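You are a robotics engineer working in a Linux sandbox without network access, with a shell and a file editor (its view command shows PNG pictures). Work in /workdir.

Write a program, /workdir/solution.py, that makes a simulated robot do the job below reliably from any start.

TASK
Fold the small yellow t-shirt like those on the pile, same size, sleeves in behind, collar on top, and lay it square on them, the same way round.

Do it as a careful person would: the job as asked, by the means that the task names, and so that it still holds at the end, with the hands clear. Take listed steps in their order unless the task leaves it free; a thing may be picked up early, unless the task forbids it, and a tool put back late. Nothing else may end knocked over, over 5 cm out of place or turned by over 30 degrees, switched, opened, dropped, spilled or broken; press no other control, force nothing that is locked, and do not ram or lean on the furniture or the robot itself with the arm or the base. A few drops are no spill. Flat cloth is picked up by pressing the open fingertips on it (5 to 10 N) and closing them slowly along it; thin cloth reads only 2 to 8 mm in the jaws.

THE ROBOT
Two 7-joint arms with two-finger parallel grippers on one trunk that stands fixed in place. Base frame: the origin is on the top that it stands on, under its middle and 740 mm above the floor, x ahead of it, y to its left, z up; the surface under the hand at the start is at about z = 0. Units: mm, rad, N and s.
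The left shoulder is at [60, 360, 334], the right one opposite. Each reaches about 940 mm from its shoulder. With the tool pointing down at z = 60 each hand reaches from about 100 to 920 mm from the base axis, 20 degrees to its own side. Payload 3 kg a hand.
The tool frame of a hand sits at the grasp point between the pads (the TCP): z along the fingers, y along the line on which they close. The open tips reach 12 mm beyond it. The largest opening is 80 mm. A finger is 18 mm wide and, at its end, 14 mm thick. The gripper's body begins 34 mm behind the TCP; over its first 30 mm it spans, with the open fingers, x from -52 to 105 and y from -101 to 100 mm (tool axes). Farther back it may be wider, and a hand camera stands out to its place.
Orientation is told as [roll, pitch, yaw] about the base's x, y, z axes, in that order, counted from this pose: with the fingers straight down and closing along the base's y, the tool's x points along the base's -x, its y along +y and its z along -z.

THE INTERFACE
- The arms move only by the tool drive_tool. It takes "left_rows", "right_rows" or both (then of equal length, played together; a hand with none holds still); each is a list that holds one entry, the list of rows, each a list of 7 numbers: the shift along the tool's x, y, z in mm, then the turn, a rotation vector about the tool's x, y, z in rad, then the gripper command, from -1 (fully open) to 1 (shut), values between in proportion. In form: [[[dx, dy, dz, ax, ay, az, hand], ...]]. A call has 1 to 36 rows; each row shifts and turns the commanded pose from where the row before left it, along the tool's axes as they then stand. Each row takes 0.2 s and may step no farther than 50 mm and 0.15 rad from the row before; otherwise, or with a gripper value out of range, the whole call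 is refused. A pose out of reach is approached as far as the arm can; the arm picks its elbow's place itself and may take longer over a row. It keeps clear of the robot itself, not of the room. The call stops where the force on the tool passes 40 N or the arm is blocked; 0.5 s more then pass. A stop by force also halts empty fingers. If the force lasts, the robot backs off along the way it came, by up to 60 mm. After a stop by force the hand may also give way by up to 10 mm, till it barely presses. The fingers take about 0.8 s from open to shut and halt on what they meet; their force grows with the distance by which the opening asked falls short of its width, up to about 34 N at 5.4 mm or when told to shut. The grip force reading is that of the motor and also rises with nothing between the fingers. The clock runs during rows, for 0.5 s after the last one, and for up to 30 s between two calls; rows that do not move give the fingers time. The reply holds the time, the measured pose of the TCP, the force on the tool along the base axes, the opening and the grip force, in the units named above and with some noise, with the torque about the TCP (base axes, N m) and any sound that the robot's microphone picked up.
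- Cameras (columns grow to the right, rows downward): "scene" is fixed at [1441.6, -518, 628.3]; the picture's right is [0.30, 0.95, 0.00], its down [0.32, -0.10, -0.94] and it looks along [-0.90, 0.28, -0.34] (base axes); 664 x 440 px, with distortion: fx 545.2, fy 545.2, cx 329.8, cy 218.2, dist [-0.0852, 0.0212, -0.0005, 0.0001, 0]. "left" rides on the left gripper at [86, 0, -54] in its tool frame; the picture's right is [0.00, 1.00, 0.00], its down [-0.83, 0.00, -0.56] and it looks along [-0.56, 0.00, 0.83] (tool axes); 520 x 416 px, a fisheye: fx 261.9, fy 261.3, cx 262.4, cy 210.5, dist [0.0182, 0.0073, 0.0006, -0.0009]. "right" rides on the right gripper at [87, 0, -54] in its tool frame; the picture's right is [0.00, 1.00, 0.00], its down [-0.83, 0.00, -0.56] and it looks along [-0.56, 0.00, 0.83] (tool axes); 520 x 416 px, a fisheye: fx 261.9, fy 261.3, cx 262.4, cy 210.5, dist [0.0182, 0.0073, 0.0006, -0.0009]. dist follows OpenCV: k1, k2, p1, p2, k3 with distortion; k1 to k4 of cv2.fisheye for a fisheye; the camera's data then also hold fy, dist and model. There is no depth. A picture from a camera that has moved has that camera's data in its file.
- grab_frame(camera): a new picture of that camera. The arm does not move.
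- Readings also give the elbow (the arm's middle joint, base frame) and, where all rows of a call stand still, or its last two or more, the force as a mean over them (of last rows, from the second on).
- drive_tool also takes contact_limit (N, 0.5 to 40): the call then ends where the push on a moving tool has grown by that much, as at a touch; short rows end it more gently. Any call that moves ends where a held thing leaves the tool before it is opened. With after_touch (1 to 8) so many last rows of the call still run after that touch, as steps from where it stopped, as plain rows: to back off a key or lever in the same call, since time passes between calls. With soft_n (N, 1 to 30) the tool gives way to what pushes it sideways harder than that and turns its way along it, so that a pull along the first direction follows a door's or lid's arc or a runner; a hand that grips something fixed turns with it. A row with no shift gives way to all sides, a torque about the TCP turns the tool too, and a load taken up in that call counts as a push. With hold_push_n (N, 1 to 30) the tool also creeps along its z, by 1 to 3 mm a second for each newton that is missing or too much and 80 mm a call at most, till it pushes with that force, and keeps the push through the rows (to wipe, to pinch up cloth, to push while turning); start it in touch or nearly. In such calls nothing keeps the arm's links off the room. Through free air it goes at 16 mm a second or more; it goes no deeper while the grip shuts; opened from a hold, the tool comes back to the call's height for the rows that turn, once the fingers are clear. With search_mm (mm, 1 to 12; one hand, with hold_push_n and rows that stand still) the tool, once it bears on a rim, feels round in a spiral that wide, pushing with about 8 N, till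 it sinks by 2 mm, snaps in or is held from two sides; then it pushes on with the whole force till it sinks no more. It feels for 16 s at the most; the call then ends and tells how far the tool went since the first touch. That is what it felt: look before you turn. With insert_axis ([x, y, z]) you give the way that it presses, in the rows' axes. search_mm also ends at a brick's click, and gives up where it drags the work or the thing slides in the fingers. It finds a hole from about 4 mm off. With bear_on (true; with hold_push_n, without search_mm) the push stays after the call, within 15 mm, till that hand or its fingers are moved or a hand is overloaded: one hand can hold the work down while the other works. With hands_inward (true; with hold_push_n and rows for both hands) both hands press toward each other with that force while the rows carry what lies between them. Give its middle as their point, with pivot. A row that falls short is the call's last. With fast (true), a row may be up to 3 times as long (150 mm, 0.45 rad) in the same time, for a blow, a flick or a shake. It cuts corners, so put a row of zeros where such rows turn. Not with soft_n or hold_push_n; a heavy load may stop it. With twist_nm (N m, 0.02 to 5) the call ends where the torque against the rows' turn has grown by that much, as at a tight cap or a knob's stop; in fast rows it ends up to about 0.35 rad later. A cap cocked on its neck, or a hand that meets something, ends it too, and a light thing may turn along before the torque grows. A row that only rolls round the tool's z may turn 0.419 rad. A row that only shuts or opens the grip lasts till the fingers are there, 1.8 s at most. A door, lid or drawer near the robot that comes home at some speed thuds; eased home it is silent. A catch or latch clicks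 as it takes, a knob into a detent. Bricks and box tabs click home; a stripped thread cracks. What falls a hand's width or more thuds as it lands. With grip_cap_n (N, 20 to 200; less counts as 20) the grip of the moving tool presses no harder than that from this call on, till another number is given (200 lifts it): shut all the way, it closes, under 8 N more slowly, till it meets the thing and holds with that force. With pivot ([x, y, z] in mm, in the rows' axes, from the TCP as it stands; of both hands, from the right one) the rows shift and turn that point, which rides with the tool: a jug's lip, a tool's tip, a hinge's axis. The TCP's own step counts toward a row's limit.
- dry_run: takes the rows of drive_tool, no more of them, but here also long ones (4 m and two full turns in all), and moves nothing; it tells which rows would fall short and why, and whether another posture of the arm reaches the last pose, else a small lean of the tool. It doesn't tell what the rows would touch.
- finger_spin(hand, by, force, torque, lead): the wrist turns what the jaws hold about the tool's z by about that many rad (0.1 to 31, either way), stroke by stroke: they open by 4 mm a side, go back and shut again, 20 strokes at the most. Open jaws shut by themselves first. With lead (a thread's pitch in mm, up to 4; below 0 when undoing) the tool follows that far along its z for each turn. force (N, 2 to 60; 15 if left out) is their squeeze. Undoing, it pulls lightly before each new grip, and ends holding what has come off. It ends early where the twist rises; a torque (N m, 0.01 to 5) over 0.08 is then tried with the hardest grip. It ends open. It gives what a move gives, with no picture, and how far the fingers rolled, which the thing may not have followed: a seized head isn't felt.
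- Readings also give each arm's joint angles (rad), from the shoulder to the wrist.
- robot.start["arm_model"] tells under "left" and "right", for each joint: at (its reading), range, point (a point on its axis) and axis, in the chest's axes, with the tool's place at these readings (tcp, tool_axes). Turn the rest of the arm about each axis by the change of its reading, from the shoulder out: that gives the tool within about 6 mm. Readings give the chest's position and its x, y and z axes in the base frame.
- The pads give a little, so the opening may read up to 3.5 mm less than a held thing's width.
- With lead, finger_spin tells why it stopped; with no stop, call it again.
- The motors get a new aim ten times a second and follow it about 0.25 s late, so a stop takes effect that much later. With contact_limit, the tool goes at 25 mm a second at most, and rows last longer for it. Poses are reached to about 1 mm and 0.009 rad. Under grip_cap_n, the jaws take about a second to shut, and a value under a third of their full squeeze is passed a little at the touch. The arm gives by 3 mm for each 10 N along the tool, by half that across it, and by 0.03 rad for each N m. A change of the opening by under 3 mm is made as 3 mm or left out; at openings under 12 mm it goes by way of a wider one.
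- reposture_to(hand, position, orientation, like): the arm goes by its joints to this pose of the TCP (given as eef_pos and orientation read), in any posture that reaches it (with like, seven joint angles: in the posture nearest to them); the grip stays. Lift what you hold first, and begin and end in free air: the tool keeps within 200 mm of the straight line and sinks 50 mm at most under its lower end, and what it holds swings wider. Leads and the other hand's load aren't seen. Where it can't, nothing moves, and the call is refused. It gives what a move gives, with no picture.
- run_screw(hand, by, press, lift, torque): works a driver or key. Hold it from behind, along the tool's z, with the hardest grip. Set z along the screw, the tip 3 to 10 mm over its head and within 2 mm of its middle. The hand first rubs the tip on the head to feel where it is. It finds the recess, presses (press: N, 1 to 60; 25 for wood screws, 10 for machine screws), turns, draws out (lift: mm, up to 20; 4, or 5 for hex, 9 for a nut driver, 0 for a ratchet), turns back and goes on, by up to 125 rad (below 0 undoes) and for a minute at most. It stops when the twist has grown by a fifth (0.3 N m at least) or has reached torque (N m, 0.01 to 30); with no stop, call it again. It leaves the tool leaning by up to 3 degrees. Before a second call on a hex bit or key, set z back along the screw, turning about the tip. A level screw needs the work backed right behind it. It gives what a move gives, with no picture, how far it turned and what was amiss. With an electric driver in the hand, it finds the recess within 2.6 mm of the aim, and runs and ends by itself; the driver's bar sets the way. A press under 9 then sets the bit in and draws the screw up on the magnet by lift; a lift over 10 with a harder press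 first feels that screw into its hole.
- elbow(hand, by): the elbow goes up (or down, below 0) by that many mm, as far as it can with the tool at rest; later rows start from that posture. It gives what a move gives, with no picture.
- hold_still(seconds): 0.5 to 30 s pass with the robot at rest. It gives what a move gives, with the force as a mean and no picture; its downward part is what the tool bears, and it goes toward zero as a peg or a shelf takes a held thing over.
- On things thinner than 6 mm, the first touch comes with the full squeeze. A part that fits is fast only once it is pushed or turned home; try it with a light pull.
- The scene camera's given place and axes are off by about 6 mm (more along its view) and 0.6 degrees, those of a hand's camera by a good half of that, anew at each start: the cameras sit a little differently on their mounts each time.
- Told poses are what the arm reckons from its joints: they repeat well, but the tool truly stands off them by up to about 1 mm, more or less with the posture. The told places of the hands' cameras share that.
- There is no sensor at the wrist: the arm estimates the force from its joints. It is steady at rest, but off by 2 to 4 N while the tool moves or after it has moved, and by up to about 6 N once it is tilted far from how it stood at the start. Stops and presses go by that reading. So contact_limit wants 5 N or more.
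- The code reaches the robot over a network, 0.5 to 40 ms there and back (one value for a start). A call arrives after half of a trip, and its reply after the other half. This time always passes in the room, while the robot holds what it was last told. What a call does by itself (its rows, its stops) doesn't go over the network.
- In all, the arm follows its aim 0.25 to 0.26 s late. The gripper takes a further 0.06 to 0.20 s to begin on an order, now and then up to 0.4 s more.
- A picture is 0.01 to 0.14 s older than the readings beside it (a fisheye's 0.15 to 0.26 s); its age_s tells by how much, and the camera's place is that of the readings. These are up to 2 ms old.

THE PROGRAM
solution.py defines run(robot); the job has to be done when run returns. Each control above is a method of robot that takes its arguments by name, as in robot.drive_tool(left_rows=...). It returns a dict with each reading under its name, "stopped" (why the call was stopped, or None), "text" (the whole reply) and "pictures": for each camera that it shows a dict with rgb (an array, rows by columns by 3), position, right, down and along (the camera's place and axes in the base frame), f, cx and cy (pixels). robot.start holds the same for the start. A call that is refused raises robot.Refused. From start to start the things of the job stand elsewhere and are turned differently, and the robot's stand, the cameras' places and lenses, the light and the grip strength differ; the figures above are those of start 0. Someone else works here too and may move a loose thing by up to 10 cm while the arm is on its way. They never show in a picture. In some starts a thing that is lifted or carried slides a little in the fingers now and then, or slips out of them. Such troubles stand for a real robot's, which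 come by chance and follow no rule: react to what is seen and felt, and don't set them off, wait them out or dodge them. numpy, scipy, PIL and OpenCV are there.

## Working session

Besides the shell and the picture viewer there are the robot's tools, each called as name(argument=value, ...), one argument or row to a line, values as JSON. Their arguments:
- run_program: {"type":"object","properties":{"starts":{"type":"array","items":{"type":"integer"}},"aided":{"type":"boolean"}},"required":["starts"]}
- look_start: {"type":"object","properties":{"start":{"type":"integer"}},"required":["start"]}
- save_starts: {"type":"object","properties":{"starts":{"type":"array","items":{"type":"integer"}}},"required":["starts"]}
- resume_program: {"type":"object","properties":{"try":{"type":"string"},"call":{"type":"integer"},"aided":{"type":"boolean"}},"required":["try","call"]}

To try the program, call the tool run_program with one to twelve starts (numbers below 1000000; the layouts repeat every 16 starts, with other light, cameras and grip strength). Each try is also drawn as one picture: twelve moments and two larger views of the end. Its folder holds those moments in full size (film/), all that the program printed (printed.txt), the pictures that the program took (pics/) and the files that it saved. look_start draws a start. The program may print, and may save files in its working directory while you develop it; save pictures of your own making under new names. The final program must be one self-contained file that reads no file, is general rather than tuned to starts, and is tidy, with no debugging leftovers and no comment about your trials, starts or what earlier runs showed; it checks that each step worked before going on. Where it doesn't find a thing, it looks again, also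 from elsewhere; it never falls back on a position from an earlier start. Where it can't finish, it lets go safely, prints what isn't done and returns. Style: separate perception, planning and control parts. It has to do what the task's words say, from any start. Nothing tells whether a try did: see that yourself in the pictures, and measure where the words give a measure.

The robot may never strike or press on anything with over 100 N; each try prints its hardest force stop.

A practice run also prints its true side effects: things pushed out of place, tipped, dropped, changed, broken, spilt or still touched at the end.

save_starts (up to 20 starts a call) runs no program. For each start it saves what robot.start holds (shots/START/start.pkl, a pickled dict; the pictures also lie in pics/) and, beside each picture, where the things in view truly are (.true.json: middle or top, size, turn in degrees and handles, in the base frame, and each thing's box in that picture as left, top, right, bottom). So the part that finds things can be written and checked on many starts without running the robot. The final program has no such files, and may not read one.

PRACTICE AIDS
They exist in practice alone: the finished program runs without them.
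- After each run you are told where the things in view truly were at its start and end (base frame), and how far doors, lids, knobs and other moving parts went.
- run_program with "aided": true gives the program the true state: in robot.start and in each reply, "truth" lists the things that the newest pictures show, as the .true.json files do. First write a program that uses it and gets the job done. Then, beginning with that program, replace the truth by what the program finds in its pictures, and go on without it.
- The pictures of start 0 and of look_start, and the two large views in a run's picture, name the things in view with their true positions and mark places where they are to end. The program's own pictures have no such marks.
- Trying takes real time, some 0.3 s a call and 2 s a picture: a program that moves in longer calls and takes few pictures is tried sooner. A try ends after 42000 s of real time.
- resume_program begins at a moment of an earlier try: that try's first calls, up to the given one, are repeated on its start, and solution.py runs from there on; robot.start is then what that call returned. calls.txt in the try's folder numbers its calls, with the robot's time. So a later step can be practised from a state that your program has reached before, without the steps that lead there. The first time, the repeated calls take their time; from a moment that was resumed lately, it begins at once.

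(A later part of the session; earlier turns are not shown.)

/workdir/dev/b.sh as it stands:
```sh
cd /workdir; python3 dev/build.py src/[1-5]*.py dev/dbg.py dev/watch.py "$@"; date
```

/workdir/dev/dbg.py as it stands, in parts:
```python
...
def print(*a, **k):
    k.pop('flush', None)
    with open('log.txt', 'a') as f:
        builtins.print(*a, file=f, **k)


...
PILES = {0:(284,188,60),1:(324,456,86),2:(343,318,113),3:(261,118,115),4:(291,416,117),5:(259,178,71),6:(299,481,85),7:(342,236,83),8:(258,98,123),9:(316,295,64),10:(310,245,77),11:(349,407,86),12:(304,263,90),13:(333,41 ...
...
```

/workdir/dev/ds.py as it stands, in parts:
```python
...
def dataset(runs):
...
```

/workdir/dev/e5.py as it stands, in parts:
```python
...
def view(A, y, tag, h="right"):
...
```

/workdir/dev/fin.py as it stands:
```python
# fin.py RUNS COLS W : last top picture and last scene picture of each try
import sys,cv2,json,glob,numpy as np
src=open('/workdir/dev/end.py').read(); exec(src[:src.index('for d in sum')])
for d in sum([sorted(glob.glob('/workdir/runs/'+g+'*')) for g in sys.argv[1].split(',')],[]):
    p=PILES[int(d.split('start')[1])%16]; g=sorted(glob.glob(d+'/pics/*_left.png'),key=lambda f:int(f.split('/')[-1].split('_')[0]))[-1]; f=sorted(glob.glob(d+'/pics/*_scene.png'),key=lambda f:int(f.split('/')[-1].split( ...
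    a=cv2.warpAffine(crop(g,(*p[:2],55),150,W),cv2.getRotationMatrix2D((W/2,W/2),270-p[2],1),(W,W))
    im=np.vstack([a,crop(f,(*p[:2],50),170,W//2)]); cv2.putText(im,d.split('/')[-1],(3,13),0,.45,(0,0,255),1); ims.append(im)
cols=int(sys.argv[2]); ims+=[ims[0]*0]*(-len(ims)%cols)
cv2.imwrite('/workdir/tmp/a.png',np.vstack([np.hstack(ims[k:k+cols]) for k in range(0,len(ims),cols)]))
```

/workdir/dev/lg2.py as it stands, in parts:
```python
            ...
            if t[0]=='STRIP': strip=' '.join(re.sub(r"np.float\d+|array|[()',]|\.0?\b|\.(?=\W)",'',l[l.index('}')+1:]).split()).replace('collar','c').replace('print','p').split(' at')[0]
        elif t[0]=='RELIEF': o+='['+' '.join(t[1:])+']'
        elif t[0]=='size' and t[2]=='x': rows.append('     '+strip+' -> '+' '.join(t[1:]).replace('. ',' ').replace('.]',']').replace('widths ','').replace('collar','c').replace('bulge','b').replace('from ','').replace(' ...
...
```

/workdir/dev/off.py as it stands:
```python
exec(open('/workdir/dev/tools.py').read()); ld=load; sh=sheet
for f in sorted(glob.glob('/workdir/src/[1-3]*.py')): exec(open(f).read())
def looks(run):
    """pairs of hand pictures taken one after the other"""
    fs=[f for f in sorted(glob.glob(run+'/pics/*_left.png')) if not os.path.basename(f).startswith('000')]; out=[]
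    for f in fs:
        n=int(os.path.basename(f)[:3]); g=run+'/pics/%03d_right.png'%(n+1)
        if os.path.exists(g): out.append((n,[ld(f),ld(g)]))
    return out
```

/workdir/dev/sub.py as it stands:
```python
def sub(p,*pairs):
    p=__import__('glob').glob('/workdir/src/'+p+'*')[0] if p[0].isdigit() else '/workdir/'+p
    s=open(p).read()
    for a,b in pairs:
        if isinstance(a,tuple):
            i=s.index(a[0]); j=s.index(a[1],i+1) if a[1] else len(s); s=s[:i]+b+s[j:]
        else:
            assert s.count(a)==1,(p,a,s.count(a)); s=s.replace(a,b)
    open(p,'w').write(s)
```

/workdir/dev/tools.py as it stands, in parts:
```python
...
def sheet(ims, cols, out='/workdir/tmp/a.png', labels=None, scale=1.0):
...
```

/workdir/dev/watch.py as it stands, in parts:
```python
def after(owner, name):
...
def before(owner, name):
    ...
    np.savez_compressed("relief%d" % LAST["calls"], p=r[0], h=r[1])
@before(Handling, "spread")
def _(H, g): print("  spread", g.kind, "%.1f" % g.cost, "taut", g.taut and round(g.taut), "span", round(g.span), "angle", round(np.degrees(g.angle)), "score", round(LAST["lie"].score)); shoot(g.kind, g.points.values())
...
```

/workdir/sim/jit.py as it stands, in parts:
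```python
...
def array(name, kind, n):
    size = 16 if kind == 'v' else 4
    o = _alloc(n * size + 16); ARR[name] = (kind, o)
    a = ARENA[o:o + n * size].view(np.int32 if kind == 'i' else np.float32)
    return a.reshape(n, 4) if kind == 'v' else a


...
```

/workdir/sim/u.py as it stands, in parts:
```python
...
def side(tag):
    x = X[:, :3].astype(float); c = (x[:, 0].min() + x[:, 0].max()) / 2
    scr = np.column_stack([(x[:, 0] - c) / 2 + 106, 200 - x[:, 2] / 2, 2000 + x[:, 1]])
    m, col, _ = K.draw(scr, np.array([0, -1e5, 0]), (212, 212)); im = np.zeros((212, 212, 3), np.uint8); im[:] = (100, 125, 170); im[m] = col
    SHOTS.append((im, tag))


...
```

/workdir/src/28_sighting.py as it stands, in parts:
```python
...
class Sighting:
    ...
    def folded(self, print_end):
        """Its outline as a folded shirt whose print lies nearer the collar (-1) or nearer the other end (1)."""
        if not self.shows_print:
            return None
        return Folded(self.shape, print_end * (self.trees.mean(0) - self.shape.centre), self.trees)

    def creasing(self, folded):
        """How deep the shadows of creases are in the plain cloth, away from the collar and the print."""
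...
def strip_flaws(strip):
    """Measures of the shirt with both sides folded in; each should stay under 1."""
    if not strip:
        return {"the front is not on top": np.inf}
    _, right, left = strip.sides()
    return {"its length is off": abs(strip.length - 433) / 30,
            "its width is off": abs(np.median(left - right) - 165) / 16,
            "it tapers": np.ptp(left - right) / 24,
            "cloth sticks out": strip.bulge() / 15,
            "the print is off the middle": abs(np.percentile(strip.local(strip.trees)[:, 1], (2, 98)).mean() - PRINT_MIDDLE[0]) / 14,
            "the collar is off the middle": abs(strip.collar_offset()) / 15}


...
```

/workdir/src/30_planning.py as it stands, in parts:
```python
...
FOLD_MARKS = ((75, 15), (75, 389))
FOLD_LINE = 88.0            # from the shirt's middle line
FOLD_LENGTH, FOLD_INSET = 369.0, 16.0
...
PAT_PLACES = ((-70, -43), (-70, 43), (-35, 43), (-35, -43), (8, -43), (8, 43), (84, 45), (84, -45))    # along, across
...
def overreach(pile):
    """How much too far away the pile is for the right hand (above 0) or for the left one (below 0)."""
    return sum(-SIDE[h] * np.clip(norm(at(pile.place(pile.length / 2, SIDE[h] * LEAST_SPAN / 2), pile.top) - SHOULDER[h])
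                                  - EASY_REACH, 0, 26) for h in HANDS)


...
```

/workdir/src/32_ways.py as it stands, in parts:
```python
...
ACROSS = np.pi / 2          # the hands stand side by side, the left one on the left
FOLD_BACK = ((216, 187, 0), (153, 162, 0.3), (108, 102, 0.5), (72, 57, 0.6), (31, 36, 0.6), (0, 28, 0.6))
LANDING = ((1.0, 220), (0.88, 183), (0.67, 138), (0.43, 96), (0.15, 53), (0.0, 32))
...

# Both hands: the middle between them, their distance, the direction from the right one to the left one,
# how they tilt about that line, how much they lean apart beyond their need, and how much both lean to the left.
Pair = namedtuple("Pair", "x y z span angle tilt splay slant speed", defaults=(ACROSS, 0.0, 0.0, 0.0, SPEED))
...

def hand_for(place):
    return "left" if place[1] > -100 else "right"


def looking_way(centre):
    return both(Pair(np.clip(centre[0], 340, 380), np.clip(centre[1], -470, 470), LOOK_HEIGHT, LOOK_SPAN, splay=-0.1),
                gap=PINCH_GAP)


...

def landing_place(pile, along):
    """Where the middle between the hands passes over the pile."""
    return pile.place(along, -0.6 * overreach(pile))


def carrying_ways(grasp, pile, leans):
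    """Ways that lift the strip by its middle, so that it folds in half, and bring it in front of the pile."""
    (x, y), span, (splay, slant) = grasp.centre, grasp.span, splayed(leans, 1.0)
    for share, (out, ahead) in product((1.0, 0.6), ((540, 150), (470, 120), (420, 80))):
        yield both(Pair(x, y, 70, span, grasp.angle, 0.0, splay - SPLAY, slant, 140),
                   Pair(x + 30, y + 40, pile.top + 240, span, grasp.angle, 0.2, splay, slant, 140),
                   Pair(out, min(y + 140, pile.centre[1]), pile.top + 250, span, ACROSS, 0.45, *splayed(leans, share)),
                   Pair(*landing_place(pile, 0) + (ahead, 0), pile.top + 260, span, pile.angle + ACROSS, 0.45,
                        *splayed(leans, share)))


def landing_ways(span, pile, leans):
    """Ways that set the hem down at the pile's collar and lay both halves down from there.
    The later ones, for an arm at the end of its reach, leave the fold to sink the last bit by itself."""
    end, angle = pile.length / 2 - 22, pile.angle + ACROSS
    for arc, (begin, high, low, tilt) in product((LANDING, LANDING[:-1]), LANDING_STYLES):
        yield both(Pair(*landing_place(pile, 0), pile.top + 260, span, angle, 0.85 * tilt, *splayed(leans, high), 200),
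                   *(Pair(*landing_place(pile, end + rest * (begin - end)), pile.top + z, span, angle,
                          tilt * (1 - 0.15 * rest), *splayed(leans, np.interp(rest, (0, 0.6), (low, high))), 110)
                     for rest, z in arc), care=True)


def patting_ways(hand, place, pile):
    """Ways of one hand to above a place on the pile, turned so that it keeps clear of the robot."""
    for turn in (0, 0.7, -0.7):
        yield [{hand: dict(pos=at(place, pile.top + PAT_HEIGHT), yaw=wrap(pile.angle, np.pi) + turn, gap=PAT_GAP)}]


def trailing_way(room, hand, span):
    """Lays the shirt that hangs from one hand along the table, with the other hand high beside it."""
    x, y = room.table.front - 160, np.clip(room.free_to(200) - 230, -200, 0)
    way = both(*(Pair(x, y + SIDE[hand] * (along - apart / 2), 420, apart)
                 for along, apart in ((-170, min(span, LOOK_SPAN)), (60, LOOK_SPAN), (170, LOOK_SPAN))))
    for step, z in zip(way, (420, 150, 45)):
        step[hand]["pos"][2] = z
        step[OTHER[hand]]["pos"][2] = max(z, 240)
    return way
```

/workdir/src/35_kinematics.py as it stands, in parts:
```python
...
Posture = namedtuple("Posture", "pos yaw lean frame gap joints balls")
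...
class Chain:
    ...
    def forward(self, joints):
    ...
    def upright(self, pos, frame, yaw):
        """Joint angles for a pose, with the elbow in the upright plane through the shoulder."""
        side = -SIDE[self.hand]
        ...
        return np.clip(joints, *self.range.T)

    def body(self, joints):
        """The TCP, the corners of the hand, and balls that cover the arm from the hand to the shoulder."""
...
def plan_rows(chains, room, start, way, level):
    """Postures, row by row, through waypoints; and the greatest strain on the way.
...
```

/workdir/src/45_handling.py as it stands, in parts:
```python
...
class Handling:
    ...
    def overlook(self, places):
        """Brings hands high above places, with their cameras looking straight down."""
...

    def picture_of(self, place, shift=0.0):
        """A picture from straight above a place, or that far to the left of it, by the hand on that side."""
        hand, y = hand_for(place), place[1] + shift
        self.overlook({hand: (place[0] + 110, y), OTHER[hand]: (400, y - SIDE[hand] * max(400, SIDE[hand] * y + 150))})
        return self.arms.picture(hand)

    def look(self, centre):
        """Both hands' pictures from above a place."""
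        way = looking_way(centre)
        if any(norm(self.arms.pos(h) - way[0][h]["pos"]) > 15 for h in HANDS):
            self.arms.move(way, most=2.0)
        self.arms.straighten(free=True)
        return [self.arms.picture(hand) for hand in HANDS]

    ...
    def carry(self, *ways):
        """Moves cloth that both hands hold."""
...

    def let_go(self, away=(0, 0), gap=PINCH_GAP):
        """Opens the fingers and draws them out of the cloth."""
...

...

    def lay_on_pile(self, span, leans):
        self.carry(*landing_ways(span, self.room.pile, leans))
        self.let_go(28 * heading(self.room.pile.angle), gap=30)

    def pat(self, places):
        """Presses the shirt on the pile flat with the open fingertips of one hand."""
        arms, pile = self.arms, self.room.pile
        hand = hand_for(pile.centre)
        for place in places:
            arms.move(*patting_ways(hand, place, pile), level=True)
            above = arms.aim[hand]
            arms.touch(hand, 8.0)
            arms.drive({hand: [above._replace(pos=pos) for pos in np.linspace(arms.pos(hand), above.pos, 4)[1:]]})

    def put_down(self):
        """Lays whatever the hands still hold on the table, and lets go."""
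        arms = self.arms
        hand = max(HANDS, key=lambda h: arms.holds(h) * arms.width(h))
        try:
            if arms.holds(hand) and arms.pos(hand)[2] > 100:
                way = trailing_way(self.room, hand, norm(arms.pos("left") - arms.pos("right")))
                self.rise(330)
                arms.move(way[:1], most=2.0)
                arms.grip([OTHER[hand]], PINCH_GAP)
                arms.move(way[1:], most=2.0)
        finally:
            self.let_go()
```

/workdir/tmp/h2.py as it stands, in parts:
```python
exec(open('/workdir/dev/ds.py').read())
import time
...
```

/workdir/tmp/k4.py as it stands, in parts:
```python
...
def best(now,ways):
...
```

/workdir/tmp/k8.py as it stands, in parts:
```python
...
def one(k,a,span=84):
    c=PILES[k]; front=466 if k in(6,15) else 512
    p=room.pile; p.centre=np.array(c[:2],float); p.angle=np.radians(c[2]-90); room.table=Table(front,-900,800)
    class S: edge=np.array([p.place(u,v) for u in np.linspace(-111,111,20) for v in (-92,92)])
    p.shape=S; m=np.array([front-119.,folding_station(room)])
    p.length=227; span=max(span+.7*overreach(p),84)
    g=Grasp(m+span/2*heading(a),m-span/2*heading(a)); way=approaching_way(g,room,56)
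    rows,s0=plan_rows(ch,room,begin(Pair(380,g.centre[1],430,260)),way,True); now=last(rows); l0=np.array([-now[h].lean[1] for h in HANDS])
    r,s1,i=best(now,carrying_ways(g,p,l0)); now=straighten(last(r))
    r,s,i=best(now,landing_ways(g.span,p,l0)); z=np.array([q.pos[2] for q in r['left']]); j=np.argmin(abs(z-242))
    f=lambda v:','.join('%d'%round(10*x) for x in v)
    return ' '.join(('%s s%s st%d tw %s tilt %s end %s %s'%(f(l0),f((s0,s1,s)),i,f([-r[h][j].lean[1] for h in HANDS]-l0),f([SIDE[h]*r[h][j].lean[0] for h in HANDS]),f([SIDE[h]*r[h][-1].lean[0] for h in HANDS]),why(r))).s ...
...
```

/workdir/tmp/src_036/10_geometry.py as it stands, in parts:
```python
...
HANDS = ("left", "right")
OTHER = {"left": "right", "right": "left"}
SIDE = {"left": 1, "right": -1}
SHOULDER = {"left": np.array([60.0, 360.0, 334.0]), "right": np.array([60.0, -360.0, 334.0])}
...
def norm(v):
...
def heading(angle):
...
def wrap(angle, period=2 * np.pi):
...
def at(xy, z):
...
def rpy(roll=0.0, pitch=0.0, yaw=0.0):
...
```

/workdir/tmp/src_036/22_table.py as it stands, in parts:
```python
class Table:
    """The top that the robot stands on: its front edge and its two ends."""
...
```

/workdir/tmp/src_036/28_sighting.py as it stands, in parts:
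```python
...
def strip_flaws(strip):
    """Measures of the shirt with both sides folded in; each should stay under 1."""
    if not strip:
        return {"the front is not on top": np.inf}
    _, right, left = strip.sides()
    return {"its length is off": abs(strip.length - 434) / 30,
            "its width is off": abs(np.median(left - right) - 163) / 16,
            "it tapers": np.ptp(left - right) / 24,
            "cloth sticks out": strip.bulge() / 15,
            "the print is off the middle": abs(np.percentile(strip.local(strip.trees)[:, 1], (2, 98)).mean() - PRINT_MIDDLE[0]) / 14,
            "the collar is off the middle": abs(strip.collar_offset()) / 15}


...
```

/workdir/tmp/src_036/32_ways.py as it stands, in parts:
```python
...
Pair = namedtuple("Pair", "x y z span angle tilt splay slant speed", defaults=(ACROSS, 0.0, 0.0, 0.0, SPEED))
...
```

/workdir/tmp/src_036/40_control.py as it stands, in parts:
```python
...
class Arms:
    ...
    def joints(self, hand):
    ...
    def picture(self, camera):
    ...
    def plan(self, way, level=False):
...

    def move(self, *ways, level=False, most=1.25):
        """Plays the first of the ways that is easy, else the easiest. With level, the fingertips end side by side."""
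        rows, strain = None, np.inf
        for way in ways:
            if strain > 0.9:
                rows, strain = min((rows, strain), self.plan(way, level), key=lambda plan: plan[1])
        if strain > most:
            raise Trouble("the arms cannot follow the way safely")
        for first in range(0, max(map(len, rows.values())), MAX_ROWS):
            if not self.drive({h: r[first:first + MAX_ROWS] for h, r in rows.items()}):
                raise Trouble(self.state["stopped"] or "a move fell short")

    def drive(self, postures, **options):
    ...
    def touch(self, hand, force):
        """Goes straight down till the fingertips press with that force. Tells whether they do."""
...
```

```bash
cd /workdir && cat > tmp/e.py <<'EOF'
exec(open('dev/sub.py').read())
sub('32',(("def patting_ways(","def trailing_way("),'''def patting_hand(pile):
    """The hand that can stand most nearly upright on the pile."""
    return min(HANDS, key=lambda hand: abs(norm(pile.centre - SHOULDER[hand][:2]) - 500))


def patting_way(hand, place, pile):
    return [{hand: dict(pos=at(place, pile.top + PAT_HEIGHT), yaw=wrap(pile.angle, np.pi), gap=PAT_GAP)}]


'''),(("def hand_for(","def looking_way("),""))
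sub('45',(("    def picture_of(","    def look("),'''    def hover(self, hand, x, y):
        """Brings a hand's camera high above a place, and the other hand out of its way."""
        self.overlook({hand: (x + 110, y), OTHER[hand]: (400, y - SIDE[hand] * max(400, SIDE[hand] * y + 150))})

    def picture_of(self, place, shift=0.0):
        """A picture from straight above a place, or that far to the left of it, by the hand on that side."""
        hand = "left" if place[1] > -100 else "right"
        self.hover(hand, place[0], place[1] + shift)
        return self.arms.picture(hand)

'''),
(("        hand = hand_for(pile.centre)","    def put_down("),'''        hand = patting_hand(pile)
        self.hover(hand, *pile.centre)
        for way in (patting_way(hand, place, pile) for place in places):
            rows, strain = arms.plan(way, level=True)
            above = rows[hand][-1]
            if strain < 1 and abs(above.lean[1]) < 1.15:
                arms.move(way, level=True)
                arms.touch(hand, 8.0)
                arms.drive({hand: [above._replace(pos=pos) for pos in np.linspace(arms.pos(hand), above.pos, 4)[1:]]})

'''))
EOF
python3 tmp/e.py; cat > tmp/k10.py <<'EOF'
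exec(open('/workdir/tmp/k3.py').read())
for k,c in PILES.items():
    p=room.pile; p.centre=np.array(c[:2],float); p.angle=np.radians(c[2]-90); room.table=Table(512,-900,800); now={}; H=patting_hand(p)
    for h,pos in ((H,at(p.centre+[110,0],440)),(OTHER[H],at((400,c[1]-SIDE[H]*max(400,SIDE[H]*c[1]+150)),440))):
        f=rpy(0,.3,0); q=ch[h].upright(pos,f,0.); now[h]=Posture(pos,0.,np.array([0,.3]),f,30,q,ch[h].body(q[None])[2][0])
    o=[H,'%.0f q4 %.1f'%(norm(ch[H].forward(now[H].joints[None])[0][0]-now[H].pos),now[H].joints[3])]
    for u in PAT_PLACES:
        rows,s=plan_rows(ch,room,now,patting_way(H,p.place(u[0]+6,u[1]),p),True)
        now[H]=rows[H][-1]; o.append('%.1f(%.1f)'%(s,now[H].lean[1]))
    print(k,*o)
EOF
python3 tmp/k10.py
```

```text
0 right 0 q4 1.2 0.0(0.0) 0.5(0.3) 0.0(0.2) 0.0(0.0) 0.0(0.0) 0.0(0.0) 0.0(0.0) 0.0(0.0)
1 left 0 q4 2.1 0.6(0.8) 0.1(0.7) 0.0(0.7) 0.1(0.7) 0.0(0.6) 0.0(0.5) 0.0(0.3) 0.0(0.2)
2 left 0 q4 2.1 0.8(0.6) 0.4(0.9) 0.0(0.8) 0.1(0.6) 0.0(0.5) 0.1(0.5) 0.0(0.4) 0.0(0.2)
3 right 0 q4 1.6 0.0(0.0) 0.0(0.0) 0.0(0.0) 0.0(0.0) 0.0(0.0) 0.0(0.0) 0.0(0.0) 0.0(0.0)
4 left 0 q4 2.2 0.5(0.9) 0.3(1.1) 0.0(1.0) 0.2(0.8) 0.0(0.7) 0.1(0.7) 0.0(0.5) 0.0(0.3)
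5 right 0 q4 1.4 0.0(0.1) 0.8(0.3) 0.1(0.3) 0.0(0.1) 0.0(0.0) 0.0(0.0) 0.0(0.0) 0.0(0.0)
6 left 0 q4 2.2 0.6(0.9) 0.2(0.8) 0.0(0.7) 0.1(0.8) 0.0(0.7) 0.0(0.6) 0.0(0.4) 0.1(0.3)
7 right 19 q4 0.7 0.0(0.0) 0.6(0.3) 0.0(0.2) 0.0(0.0) 0.0(0.0) 0.0(0.0) 0.0(0.0) 0.0(0.0)
8 right 0 q4 1.7 0.0(0.0) 0.0(0.1) 0.0(0.0) 0.0(0.0) 0.0(0.0) 0.0(0.0) 0.0(0.0) 0.0(0.0)
9 right 293 q4 2.2 0.6(0.6) 0.0(0.5) 0.0(0.5) 0.1(0.4) 0.0(0.3) 0.0(0.2) 0.0(0.0) 0.0(0.0)
10 right 5 q4 0.6 0.4(-0.0) 0.8(0.5) 0.3(0.4) 0.2(0.2) 0.1(0.1) 0.1(0.1) 0.0(0.0) 0.0(0.0)
11 left 0 q4 2.1 0.5(0.8) 0.1(0.7) 0.0(0.6) 0.1(0.6) 0.0(0.5) 0.1(0.4) 0.0(0.2) 0.0(0.1)
12 right 32 q4 0.9 0.4(-0.0) 2.4(-0.1) 2.1(-0.2) 0.3(-0.2) 0.1(-0.1) 0.5(0.2) 0.0(0.0) 0.0(0.0)
13 left 0 q4 2.1 0.6(0.9) 0.1(0.8) 0.0(0.7) 0.1(0.8) 0.0(0.7) 0.0(0.5) 0.0(0.4) 0.0(0.3)
14 right 0 q4 0.9 0.0(0.0) 1.4(-0.1) 0.6(0.1) 0.0(0.0) 0.0(0.0) 0.0(0.0) 0.0(0.0) 0.0(0.0)
15 left 0 q4 2.3 0.6(1.0) 0.2(0.9) 0.0(0.8) 0.1(0.9) 0.0(0.8) 0.0(0.7) 0.0(0.5) 0.0(0.4)
```

```bash
cd /workdir && sed -i 's/SHOULDER\[hand\]\[:2\]) - 500))/SHOULDER[hand][:2]) - 450))/' src/32_ways.py && cat > dev/x2.py <<'EOF'

GOOD_ENOUGH, MAX_STEPS = (np.inf,) * 9, 1


@after(Job, "survey")
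def _(r, J): J.sides_folded, J.foldings = True, 9
EOF
bash dev/b.sh dev/x2.py; grep -A5 "  Z " runs/038_start63/log.txt | grep "let go" | cut -c1-60;  grep -A5 "  Z " runs/034_start47/log.txt | grep "let go" | cut -c1-60; grep -A5 "  Z " runs/034_start45/log.txt | grep "let go" | cut -c1-60
```

```text
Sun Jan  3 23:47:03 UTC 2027
   let go #87 t=176.6 real=2323 l: [426, 166, 28] F[-0.1, 0.
   let go #184 t=390.4 real=4634 l: [427, 169, 28] F[-0.7, 0
   let go #49 t=111.9 real=1880 l: [426, 165, 27] F[-1.4, -1
   let go #40 t=85.8 real=1462 l: [472, 164, 28] F[-0.4, -0.
```

resume_program(
  try="034_start47",
  call=50,
  aided=true,
)

```text
start 47: the program ran to its end; ended at 237 s after 67 calls; force stops 0; side effects: none; picture: runs/041_start47/film.png
truly, at the start (base frame, mm): small yellow t-shirt middle [297.0, 238.0, 22.0], its own corners (two of the hem, then the upper outer ends) [[352.0, 239.0, 3.0], [291.0, 234.0, 2.0], [291.0, 308.0, 1.0], [291.0, 115.0, 2.0]], the middle of its top edge [241.0, 224.0, 2.0], 22% lying open; folded white t-shirt middle [238.0, 542.0, 31.0], turned 98.0 degrees; folded red t-shirt middle [224.0, 543.0, 10.0], turned 95.0 degrees
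truly, at the end (base frame, mm): small yellow t-shirt middle [252.0, 529.0, 54.0], its own corners (two of the hem, then the upper outer ends) [[165.0, 467.0, 49.0], [195.0, 527.0, 49.0], [185.0, 497.0, 45.0], [182.0, 542.0, 57.0]], the middle of its top edge [147.0, 511.0, 43.0], 27% lying open; folded white t-shirt middle [238.0, 542.0, 31.0], turned 98.0 degrees; folded red t-shirt middle [224.0, 543.0, 10.0], turned 95.0 degrees
Not done: the shirt is on the pile, but its edges are off. real 1239
```

resume_program(
  try="034_start45",
  call=41,
  aided=true,
)

```text
start 45: the program ran to its end; ended at 212 s after 66 calls; force stops 0; side effects: none; picture: runs/042_start45/film.png
truly, at the start (base frame, mm): small yellow t-shirt middle [274.0, 73.0, 22.0], its own corners (two of the hem, then the upper outer ends) [[327.0, 89.0, 3.0], [269.0, 68.0, 2.0], [250.0, 139.0, 1.0], [301.0, -47.0, 2.0]], the middle of its top edge [223.0, 45.0, 2.0], 22% lying open; folded white t-shirt middle [333.0, 419.0, 31.0], turned 66.0 degrees; folded red t-shirt middle [328.0, 425.0, 10.0], turned 64.0 degrees
truly, at the end (base frame, mm): small yellow t-shirt middle [337.0, 409.0, 54.0], its own corners (two of the hem, then the upper outer ends) [[237.0, 386.0, 43.0], [264.0, 438.0, 48.0], [253.0, 395.0, 57.0], [298.0, 460.0, 63.0]], the middle of its top edge [245.0, 463.0, 43.0], 26% lying open; folded white t-shirt middle [333.0, 419.0, 31.0], turned 66.0 degrees; folded red t-shirt middle [328.0, 425.0, 10.0], turned 64.0 degrees
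The shirt lies folded on the pile. real 1189
```

```bash
cd /workdir && python3 dev/lg2.py 041,042; grep -A8 "  U span" runs/041_start47/log.txt | grep -v truth | cut -c1-150; python3 dev/fin.py 041,042 2 300
```

```text
041:47 (sticks 0.62) U[38/41@-32,-14 w192 cr32][24/32@-31,5 w193 cr24](edges 1.04) 
     432 168 [158 154 156 156 160] c 4 p [-31 -0] -> 225 x 193 [190 194 191 184 170 164] .871 b 5 c 6 turn 3.4 [-113 -118][114 75] N [-94, -18] top 74
042:45 (print 0.85) U[44/43@-53,-14 w189 cr36][32/33@-29,-77 w192 cr32](collar 0.95) 
     443 163 [160 156 158 156 152] c 9 p [-36 5] -> 225 x 192 [192 194 188 178 169 165] .858 b 6 c 21 turn 2.7 [-115 -107][112 86] N [-98, 4] top 75
  U span 93 angle 181
   nip #20 t=148.6 real=742 l: [307, -29, 18] F[-1.1, 2.2, 7.7] w7.2 r: [399, -28, 19] F[0.4, -3.3, 4.8] w7.0
   ~ elbow left t 158.7 [-0.1, -0.4, -0.4, 2.5, -0.3, 1.2, -1.7]
   size leans [0.17 0.04] [-0.23 -0.92]
   ~ plan 0.93  r trunk 18/42 [149. 465. 262.] [ 1.3  1.1 -0.   0.9  1.3  1.3 -0.5]
   let go #26 t=167.6 real=944 l: [332, 585, 74] F[0.7, -2.2, 1.9] w6.6 r: [335, 492, 74] F[0.3, -1.4, -1.7] w6.2
   ~ plan 0.84  r stretch 4/8 [364. 497.  98.] [ 1.4  1.5 -0.4  0.5  1.2  0.4 -1.3]
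   stacked #28 t=169.7 real=959
```

View /workdir/tmp/a.png

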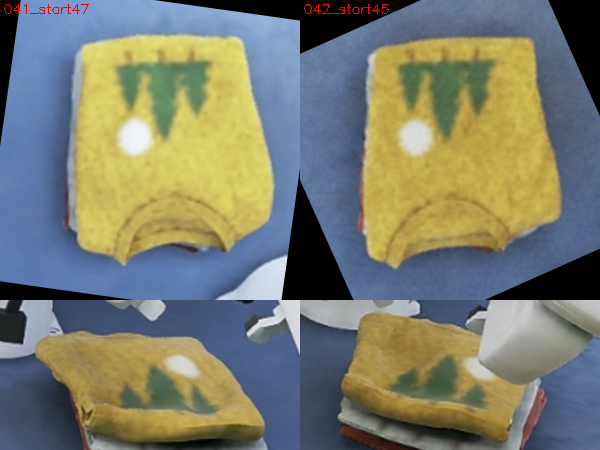

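```bash
cd /workdir && cat > tmp/r.py <<'EOF'
import sys,glob,re,numpy as np
num=lambda s:[float(x) for x in re.findall(r'-?\d+\.?\d*',re.sub(r'np.float\d+','',s))]
R=[]
for d in sum([sorted(glob.glob('/workdir/runs/'+g+'*')) for g in sys.argv[1].split(',')],[]):
    st=0
    for l in open(d+'/log.txt'):
        t=l.split()
        if not t: continue
        if t[0]=='STRIP' and 'inf' not in l: S=num(l[l.index('}'):])
        if t[0]=='U': a=int(t[4]); st=1; w0=None
        if t[:2]==['size','leans'] and st==1: L=num(l); st=2
        if t[0]=='RELIEF' and w0 is None: w0=t[2]
        if t[0]=='size' and t[2]=='x':
            F=num(l); R.append((abs(a)>90,'%s L%-2d a%-3d lean %.1f %.1f | strip %d c%+d p%+d | flare %+d fill %.2f off %+d turn %+.0f collar %+d %s'%(d[-11:].replace('_start',':'),int(d.split('start')[1])%16,a,-L[1],-L[3],S[2],S[7],S[9],F[1]-S[2],F[8],(F[-1]+F[-3])/2,F[11],F[10],w0 or '')))
for r in sorted(R,key=lambda r:(r[0],r[1][r[1].index('lean'):])): print(r[1])
EOF
python3 tmp/r.py 035,036,037,038,041,042
```

```text
038:63 L15 a0   lean 0.6 0.8 | strip 170 c+3 p-6 | flare -3 fill 0.89 off +3 turn +1 collar -3 
038:58 L10 a-1  lean 1.1 0.4 | strip 162 c-7 p-9 | flare +10 fill 0.94 off +5 turn -1 collar -3 
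038:53 L5  a-1  lean 1.1 0.4 | strip 166 c-10 p-3 | flare +23 fill 0.88 off +10 turn -1 collar -6 
038:58 L10 a0   lean 1.1 0.5 | strip 156 c-11 p-13 | flare +16 fill 0.91 off +5 turn +0 collar +22 
038:48 L0  a-1  lean 1.2 0.4 | strip 170 c-4 p-1 | flare +25 fill 0.91 off +4 turn -1 collar +8 
035:45 L13 a181 lean -0.0 0.8 | strip 160 c+8 p+5 | flare +24 fill 0.84 off -9 turn +3 collar +7 
042:45 L13 a180 lean -0.0 0.8 | strip 160 c+9 p+5 | flare +32 fill 0.86 off -10 turn +3 collar +21 w189
041:47 L15 a181 lean -0.0 0.9 | strip 158 c+4 p+0 | flare +35 fill 0.87 off -21 turn +3 collar +6 w192
038:59 L11 a180 lean -0.1 0.8 | strip 166 c-11 p+2 | flare +11 fill 0.91 off -6 turn +0 collar +4 
038:54 L6  a181 lean -0.1 0.9 | strip 162 c-8 p+0 | flare +19 fill 0.90 off -9 turn +1 collar +10 
038:63 L15 a181 lean -0.1 1.0 | strip 166 c+2 p-4 | flare +16 fill 0.85 off -2 turn +2 collar -27 
038:52 L4  a180 lean 0.1 1.0 | strip 164 c+2 p+3 | flare +16 fill 0.87 off +4 turn -0 collar +11 
038:50 L2  a181 lean 0.2 0.8 | strip 164 c-1 p-3 | flare +10 fill 0.93 off -7 turn -0 collar -4 
038:55 L7  a179 lean 0.6 0.7 | strip 156 c+2 p-2 | flare +19 fill 0.90 off -1 turn -1 collar +13 
038:57 L9  a180 lean 0.6 0.7 | strip 158 c-10 p-4 | flare +13 fill 0.92 off -9 turn -0 collar +14 
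038:56 L8  a180 lean 0.6 0.9 | strip 170 c+4 p+5 | flare +24 fill 0.87 off +13 turn -2 collar +5 
038:56 L8  a180 lean 0.6 0.9 | strip 176 c-6 p+1 | flare +19 fill 0.88 off +22 turn -7 collar -7 
036:35 L3  a179 lean 0.7 0.8 | strip 180 c-2 p-11 | flare +18 fill 0.91 off +1 turn -2 collar -2 
038:51 L3  a180 lean 0.7 0.9 | strip 174 c-6 p-11 | flare +29 fill 0.88 off +10 turn -4 collar -5 
038:51 L3  a179 lean 0.7 0.9 | strip 174 c-8 p-7 | flare +25 fill 0.88 off +12 turn -4 collar +10 
038:51 L3  a179 lean 0.7 0.9 | strip 178 c-8 p-9 | flare +33 fill 0.87 off +3 turn -0 collar -17 
037:45 L13 a181 lean 0.9 0.7 | strip 160 c+9 p+4 | flare +7 fill 0.91 off -7 turn +1 collar +32 
037:45 L13 a181 lean 0.9 0.7 | strip 160 c+9 p+4 | flare +7 fill 0.92 off -6 turn +2 collar +32 
037:45 L13 a181 lean 0.9 0.7 | strip 160 c+9 p+4 | flare +7 fill 0.92 off -6 turn +2 collar +34 
```

```bash
cd /workdir && cat > tmp/w.py <<'EOF'
exec(open('/workdir/dev/ds.py').read())
D=dataset('038'); ims=[]
for n,st,fi,room in D:
    F=st.folded(-1); im=np.vstack([upright(st.view.rgb,F,240,112),upright(fi.view.rgb,fi.folded(1),124,112)]).astype(np.uint8)
    cv2.putText(im,'%s %d'%(n[4:],1000*st.creasing(F)),(1,10),0,.4,(255,0,0),1); ims.append(im)
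sheet(ims,9,scale=1.3)
EOF
python3 tmp/w.py
```

```text
(no output)
```

View /workdir/tmp/a.png

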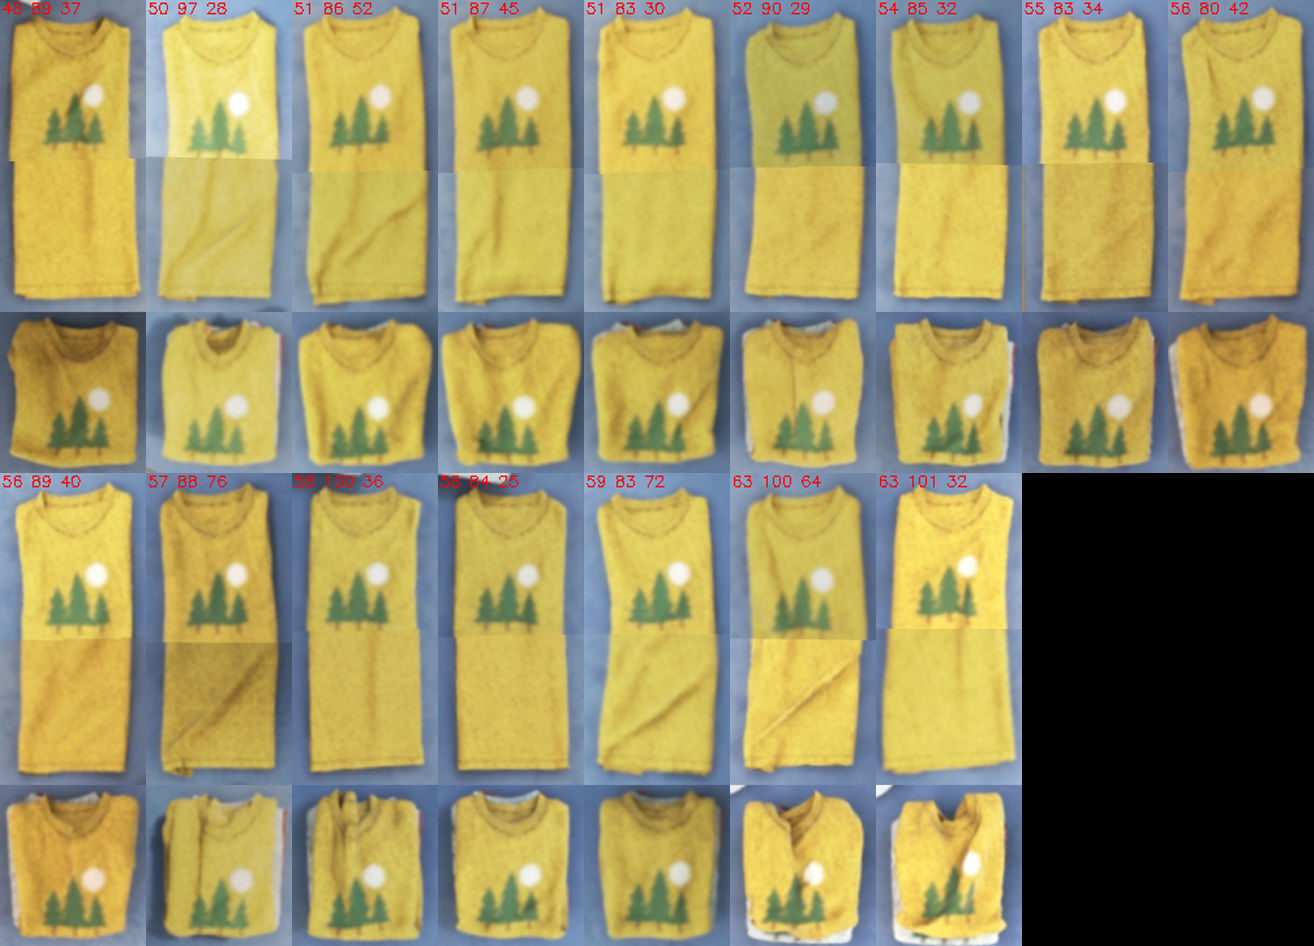

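```bash
cd /workdir && cat > tmp/e.py <<'EOF'
exec(open('dev/sub.py').read())
sub('32',(("def landing_place(","def carrying_ways("),'''def landing_place(pile, along, aside=0.0):
    """Where the middle between the hands passes over the pile."""
    return pile.place(along, aside - 0.45 * overreach(pile))


def swing(rows, pile, leans):
    """How far to the left the hem hangs as it touches down, where one pinch is turned more than the other."""
    touch = np.argmin([abs(posture.pos[2] - pile.top - 200) for posture in rows["left"]])
    return SWING * sum(SIDE[hand] * (rows[hand][touch].lean[1] + lean) for hand, lean in zip(HANDS, leans))


'''),
("def landing_ways(span, pile, leans):","def landing_ways(span, pile, leans, swung=0.0):"),
("*(Pair(*landing_place(pile, end + rest * (begin - end)), pile.top + z, span, angle,","*(Pair(*landing_place(pile, end + rest * (begin - end), -rest * swung), pile.top + z, span, angle,"),
("\n# Both hands: the middle","SWING = 18.0                # how far the hem swings aside for each rad by which one pinch is turned more\n\n# Both hands: the middle"))
sub('40',(("    def move(","        if strain > most"),'''    def easiest(self, ways, level=False):
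        """The plan for the first of the ways that is easy, else for the easiest."""
        rows, strain = None, np.inf
        for way in ways:
            if strain > 0.9:
                rows, strain = min((rows, strain), self.plan(way, level), key=lambda plan: plan[1])
        return rows, strain

    def move(self, *ways, level=False, most=1.25):
        """Plays the easiest of the ways. With level, the fingertips end side by side."""
        rows, strain = self.easiest(ways, level)
'''))
sub('45',(("    def lay_on_pile(","    def pat("),'''    def lay_on_pile(self, span, leans):
        pile = self.room.pile
        rows, _ = self.arms.easiest(landing_ways(span, pile, leans))
        self.carry(*landing_ways(span, pile, leans, swing(rows, pile, leans)))
        self.let_go(28 * heading(pile.angle), gap=30)

'''))
sub('dev/watch.py',("@before(Handling, \"spread\")",'''@after(None, "swing")
def _(r, *a): print("   SWING %.0f" % r)
@before(Handling, "spread")'''))
sub('dev/lg2.py',("        elif t[0]=='RELIEF'","        elif t[0]=='SWING': o+='s'+t[1]\n        elif t[0]=='RELIEF'"))
sub('tmp/k8.py',("    r,s,i=best(now,landing_ways(g.span,p,l0));","    r,s,i=best(now,landing_ways(g.span,p,l0)); w=swing(r,p,l0); r,s,i=best(now,landing_ways(g.span,p,l0,w)); i=i+10*0; print('%+d>%+d'%(w,swing(r,p,l0)),end=' ');"))
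sub('30',("FOLD_LINE = 88.0 ","FOLD_LINE = 87.0 "))
sub('32',("((216, 187, 0), (153, 162, 0.3), (108, 102, 0.5), (72, 57, 0.6), (31, 36, 0.6)","((213, 184, 0), (151, 160, 0.3), (106, 101, 0.5), (71, 56, 0.6), (30, 36, 0.6)"))
sub('28',("np.median(left - right) - 165","np.median(left - right) - 163"))
EOF
python3 tmp/e.py; python3 tmp/k8.py "KS=(3,8,13,15)"; bash dev/b.sh dev/x1.py
```

```text
+10>+9 +15>+15 3 3,6 s1,1,6 st0 tw -1,4 tilt 14,6 end 7,6 l-limit@12/36     8,0 s7,7,7 st3 tw -5,4 tilt 13,3 end 6,3 l-limit@14/36     0
+11>+10 +16>+14 8 3,6 s2,2,7 st0 tw -2,4 tilt 13,6 end 8,6 l-ground@26/37    7,1 s9,7,8 st1 tw -4,4 tilt 14,6 end 8,4 l-limit@14/35     0
-8>-8 -1>-1 13 2,7 s4,5,5 st0 tw 4,-1 tilt 6,9 end 7,6 r-q5@18/29         8,2 s5,4,6 st0 tw 4,3 tilt 6,9 end 7,7 l-gap@9/27          0
-7>-7 +2>+1 15 1,9 s4,4,7 st3 tw 4,0 tilt 3,10 end 3,-1 r-stretch@27/29   8,1 s4,5,7 st1 tw 4,5 tilt 6,11 end 7,-1 l-gap@14/33       26
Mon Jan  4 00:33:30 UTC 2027
```

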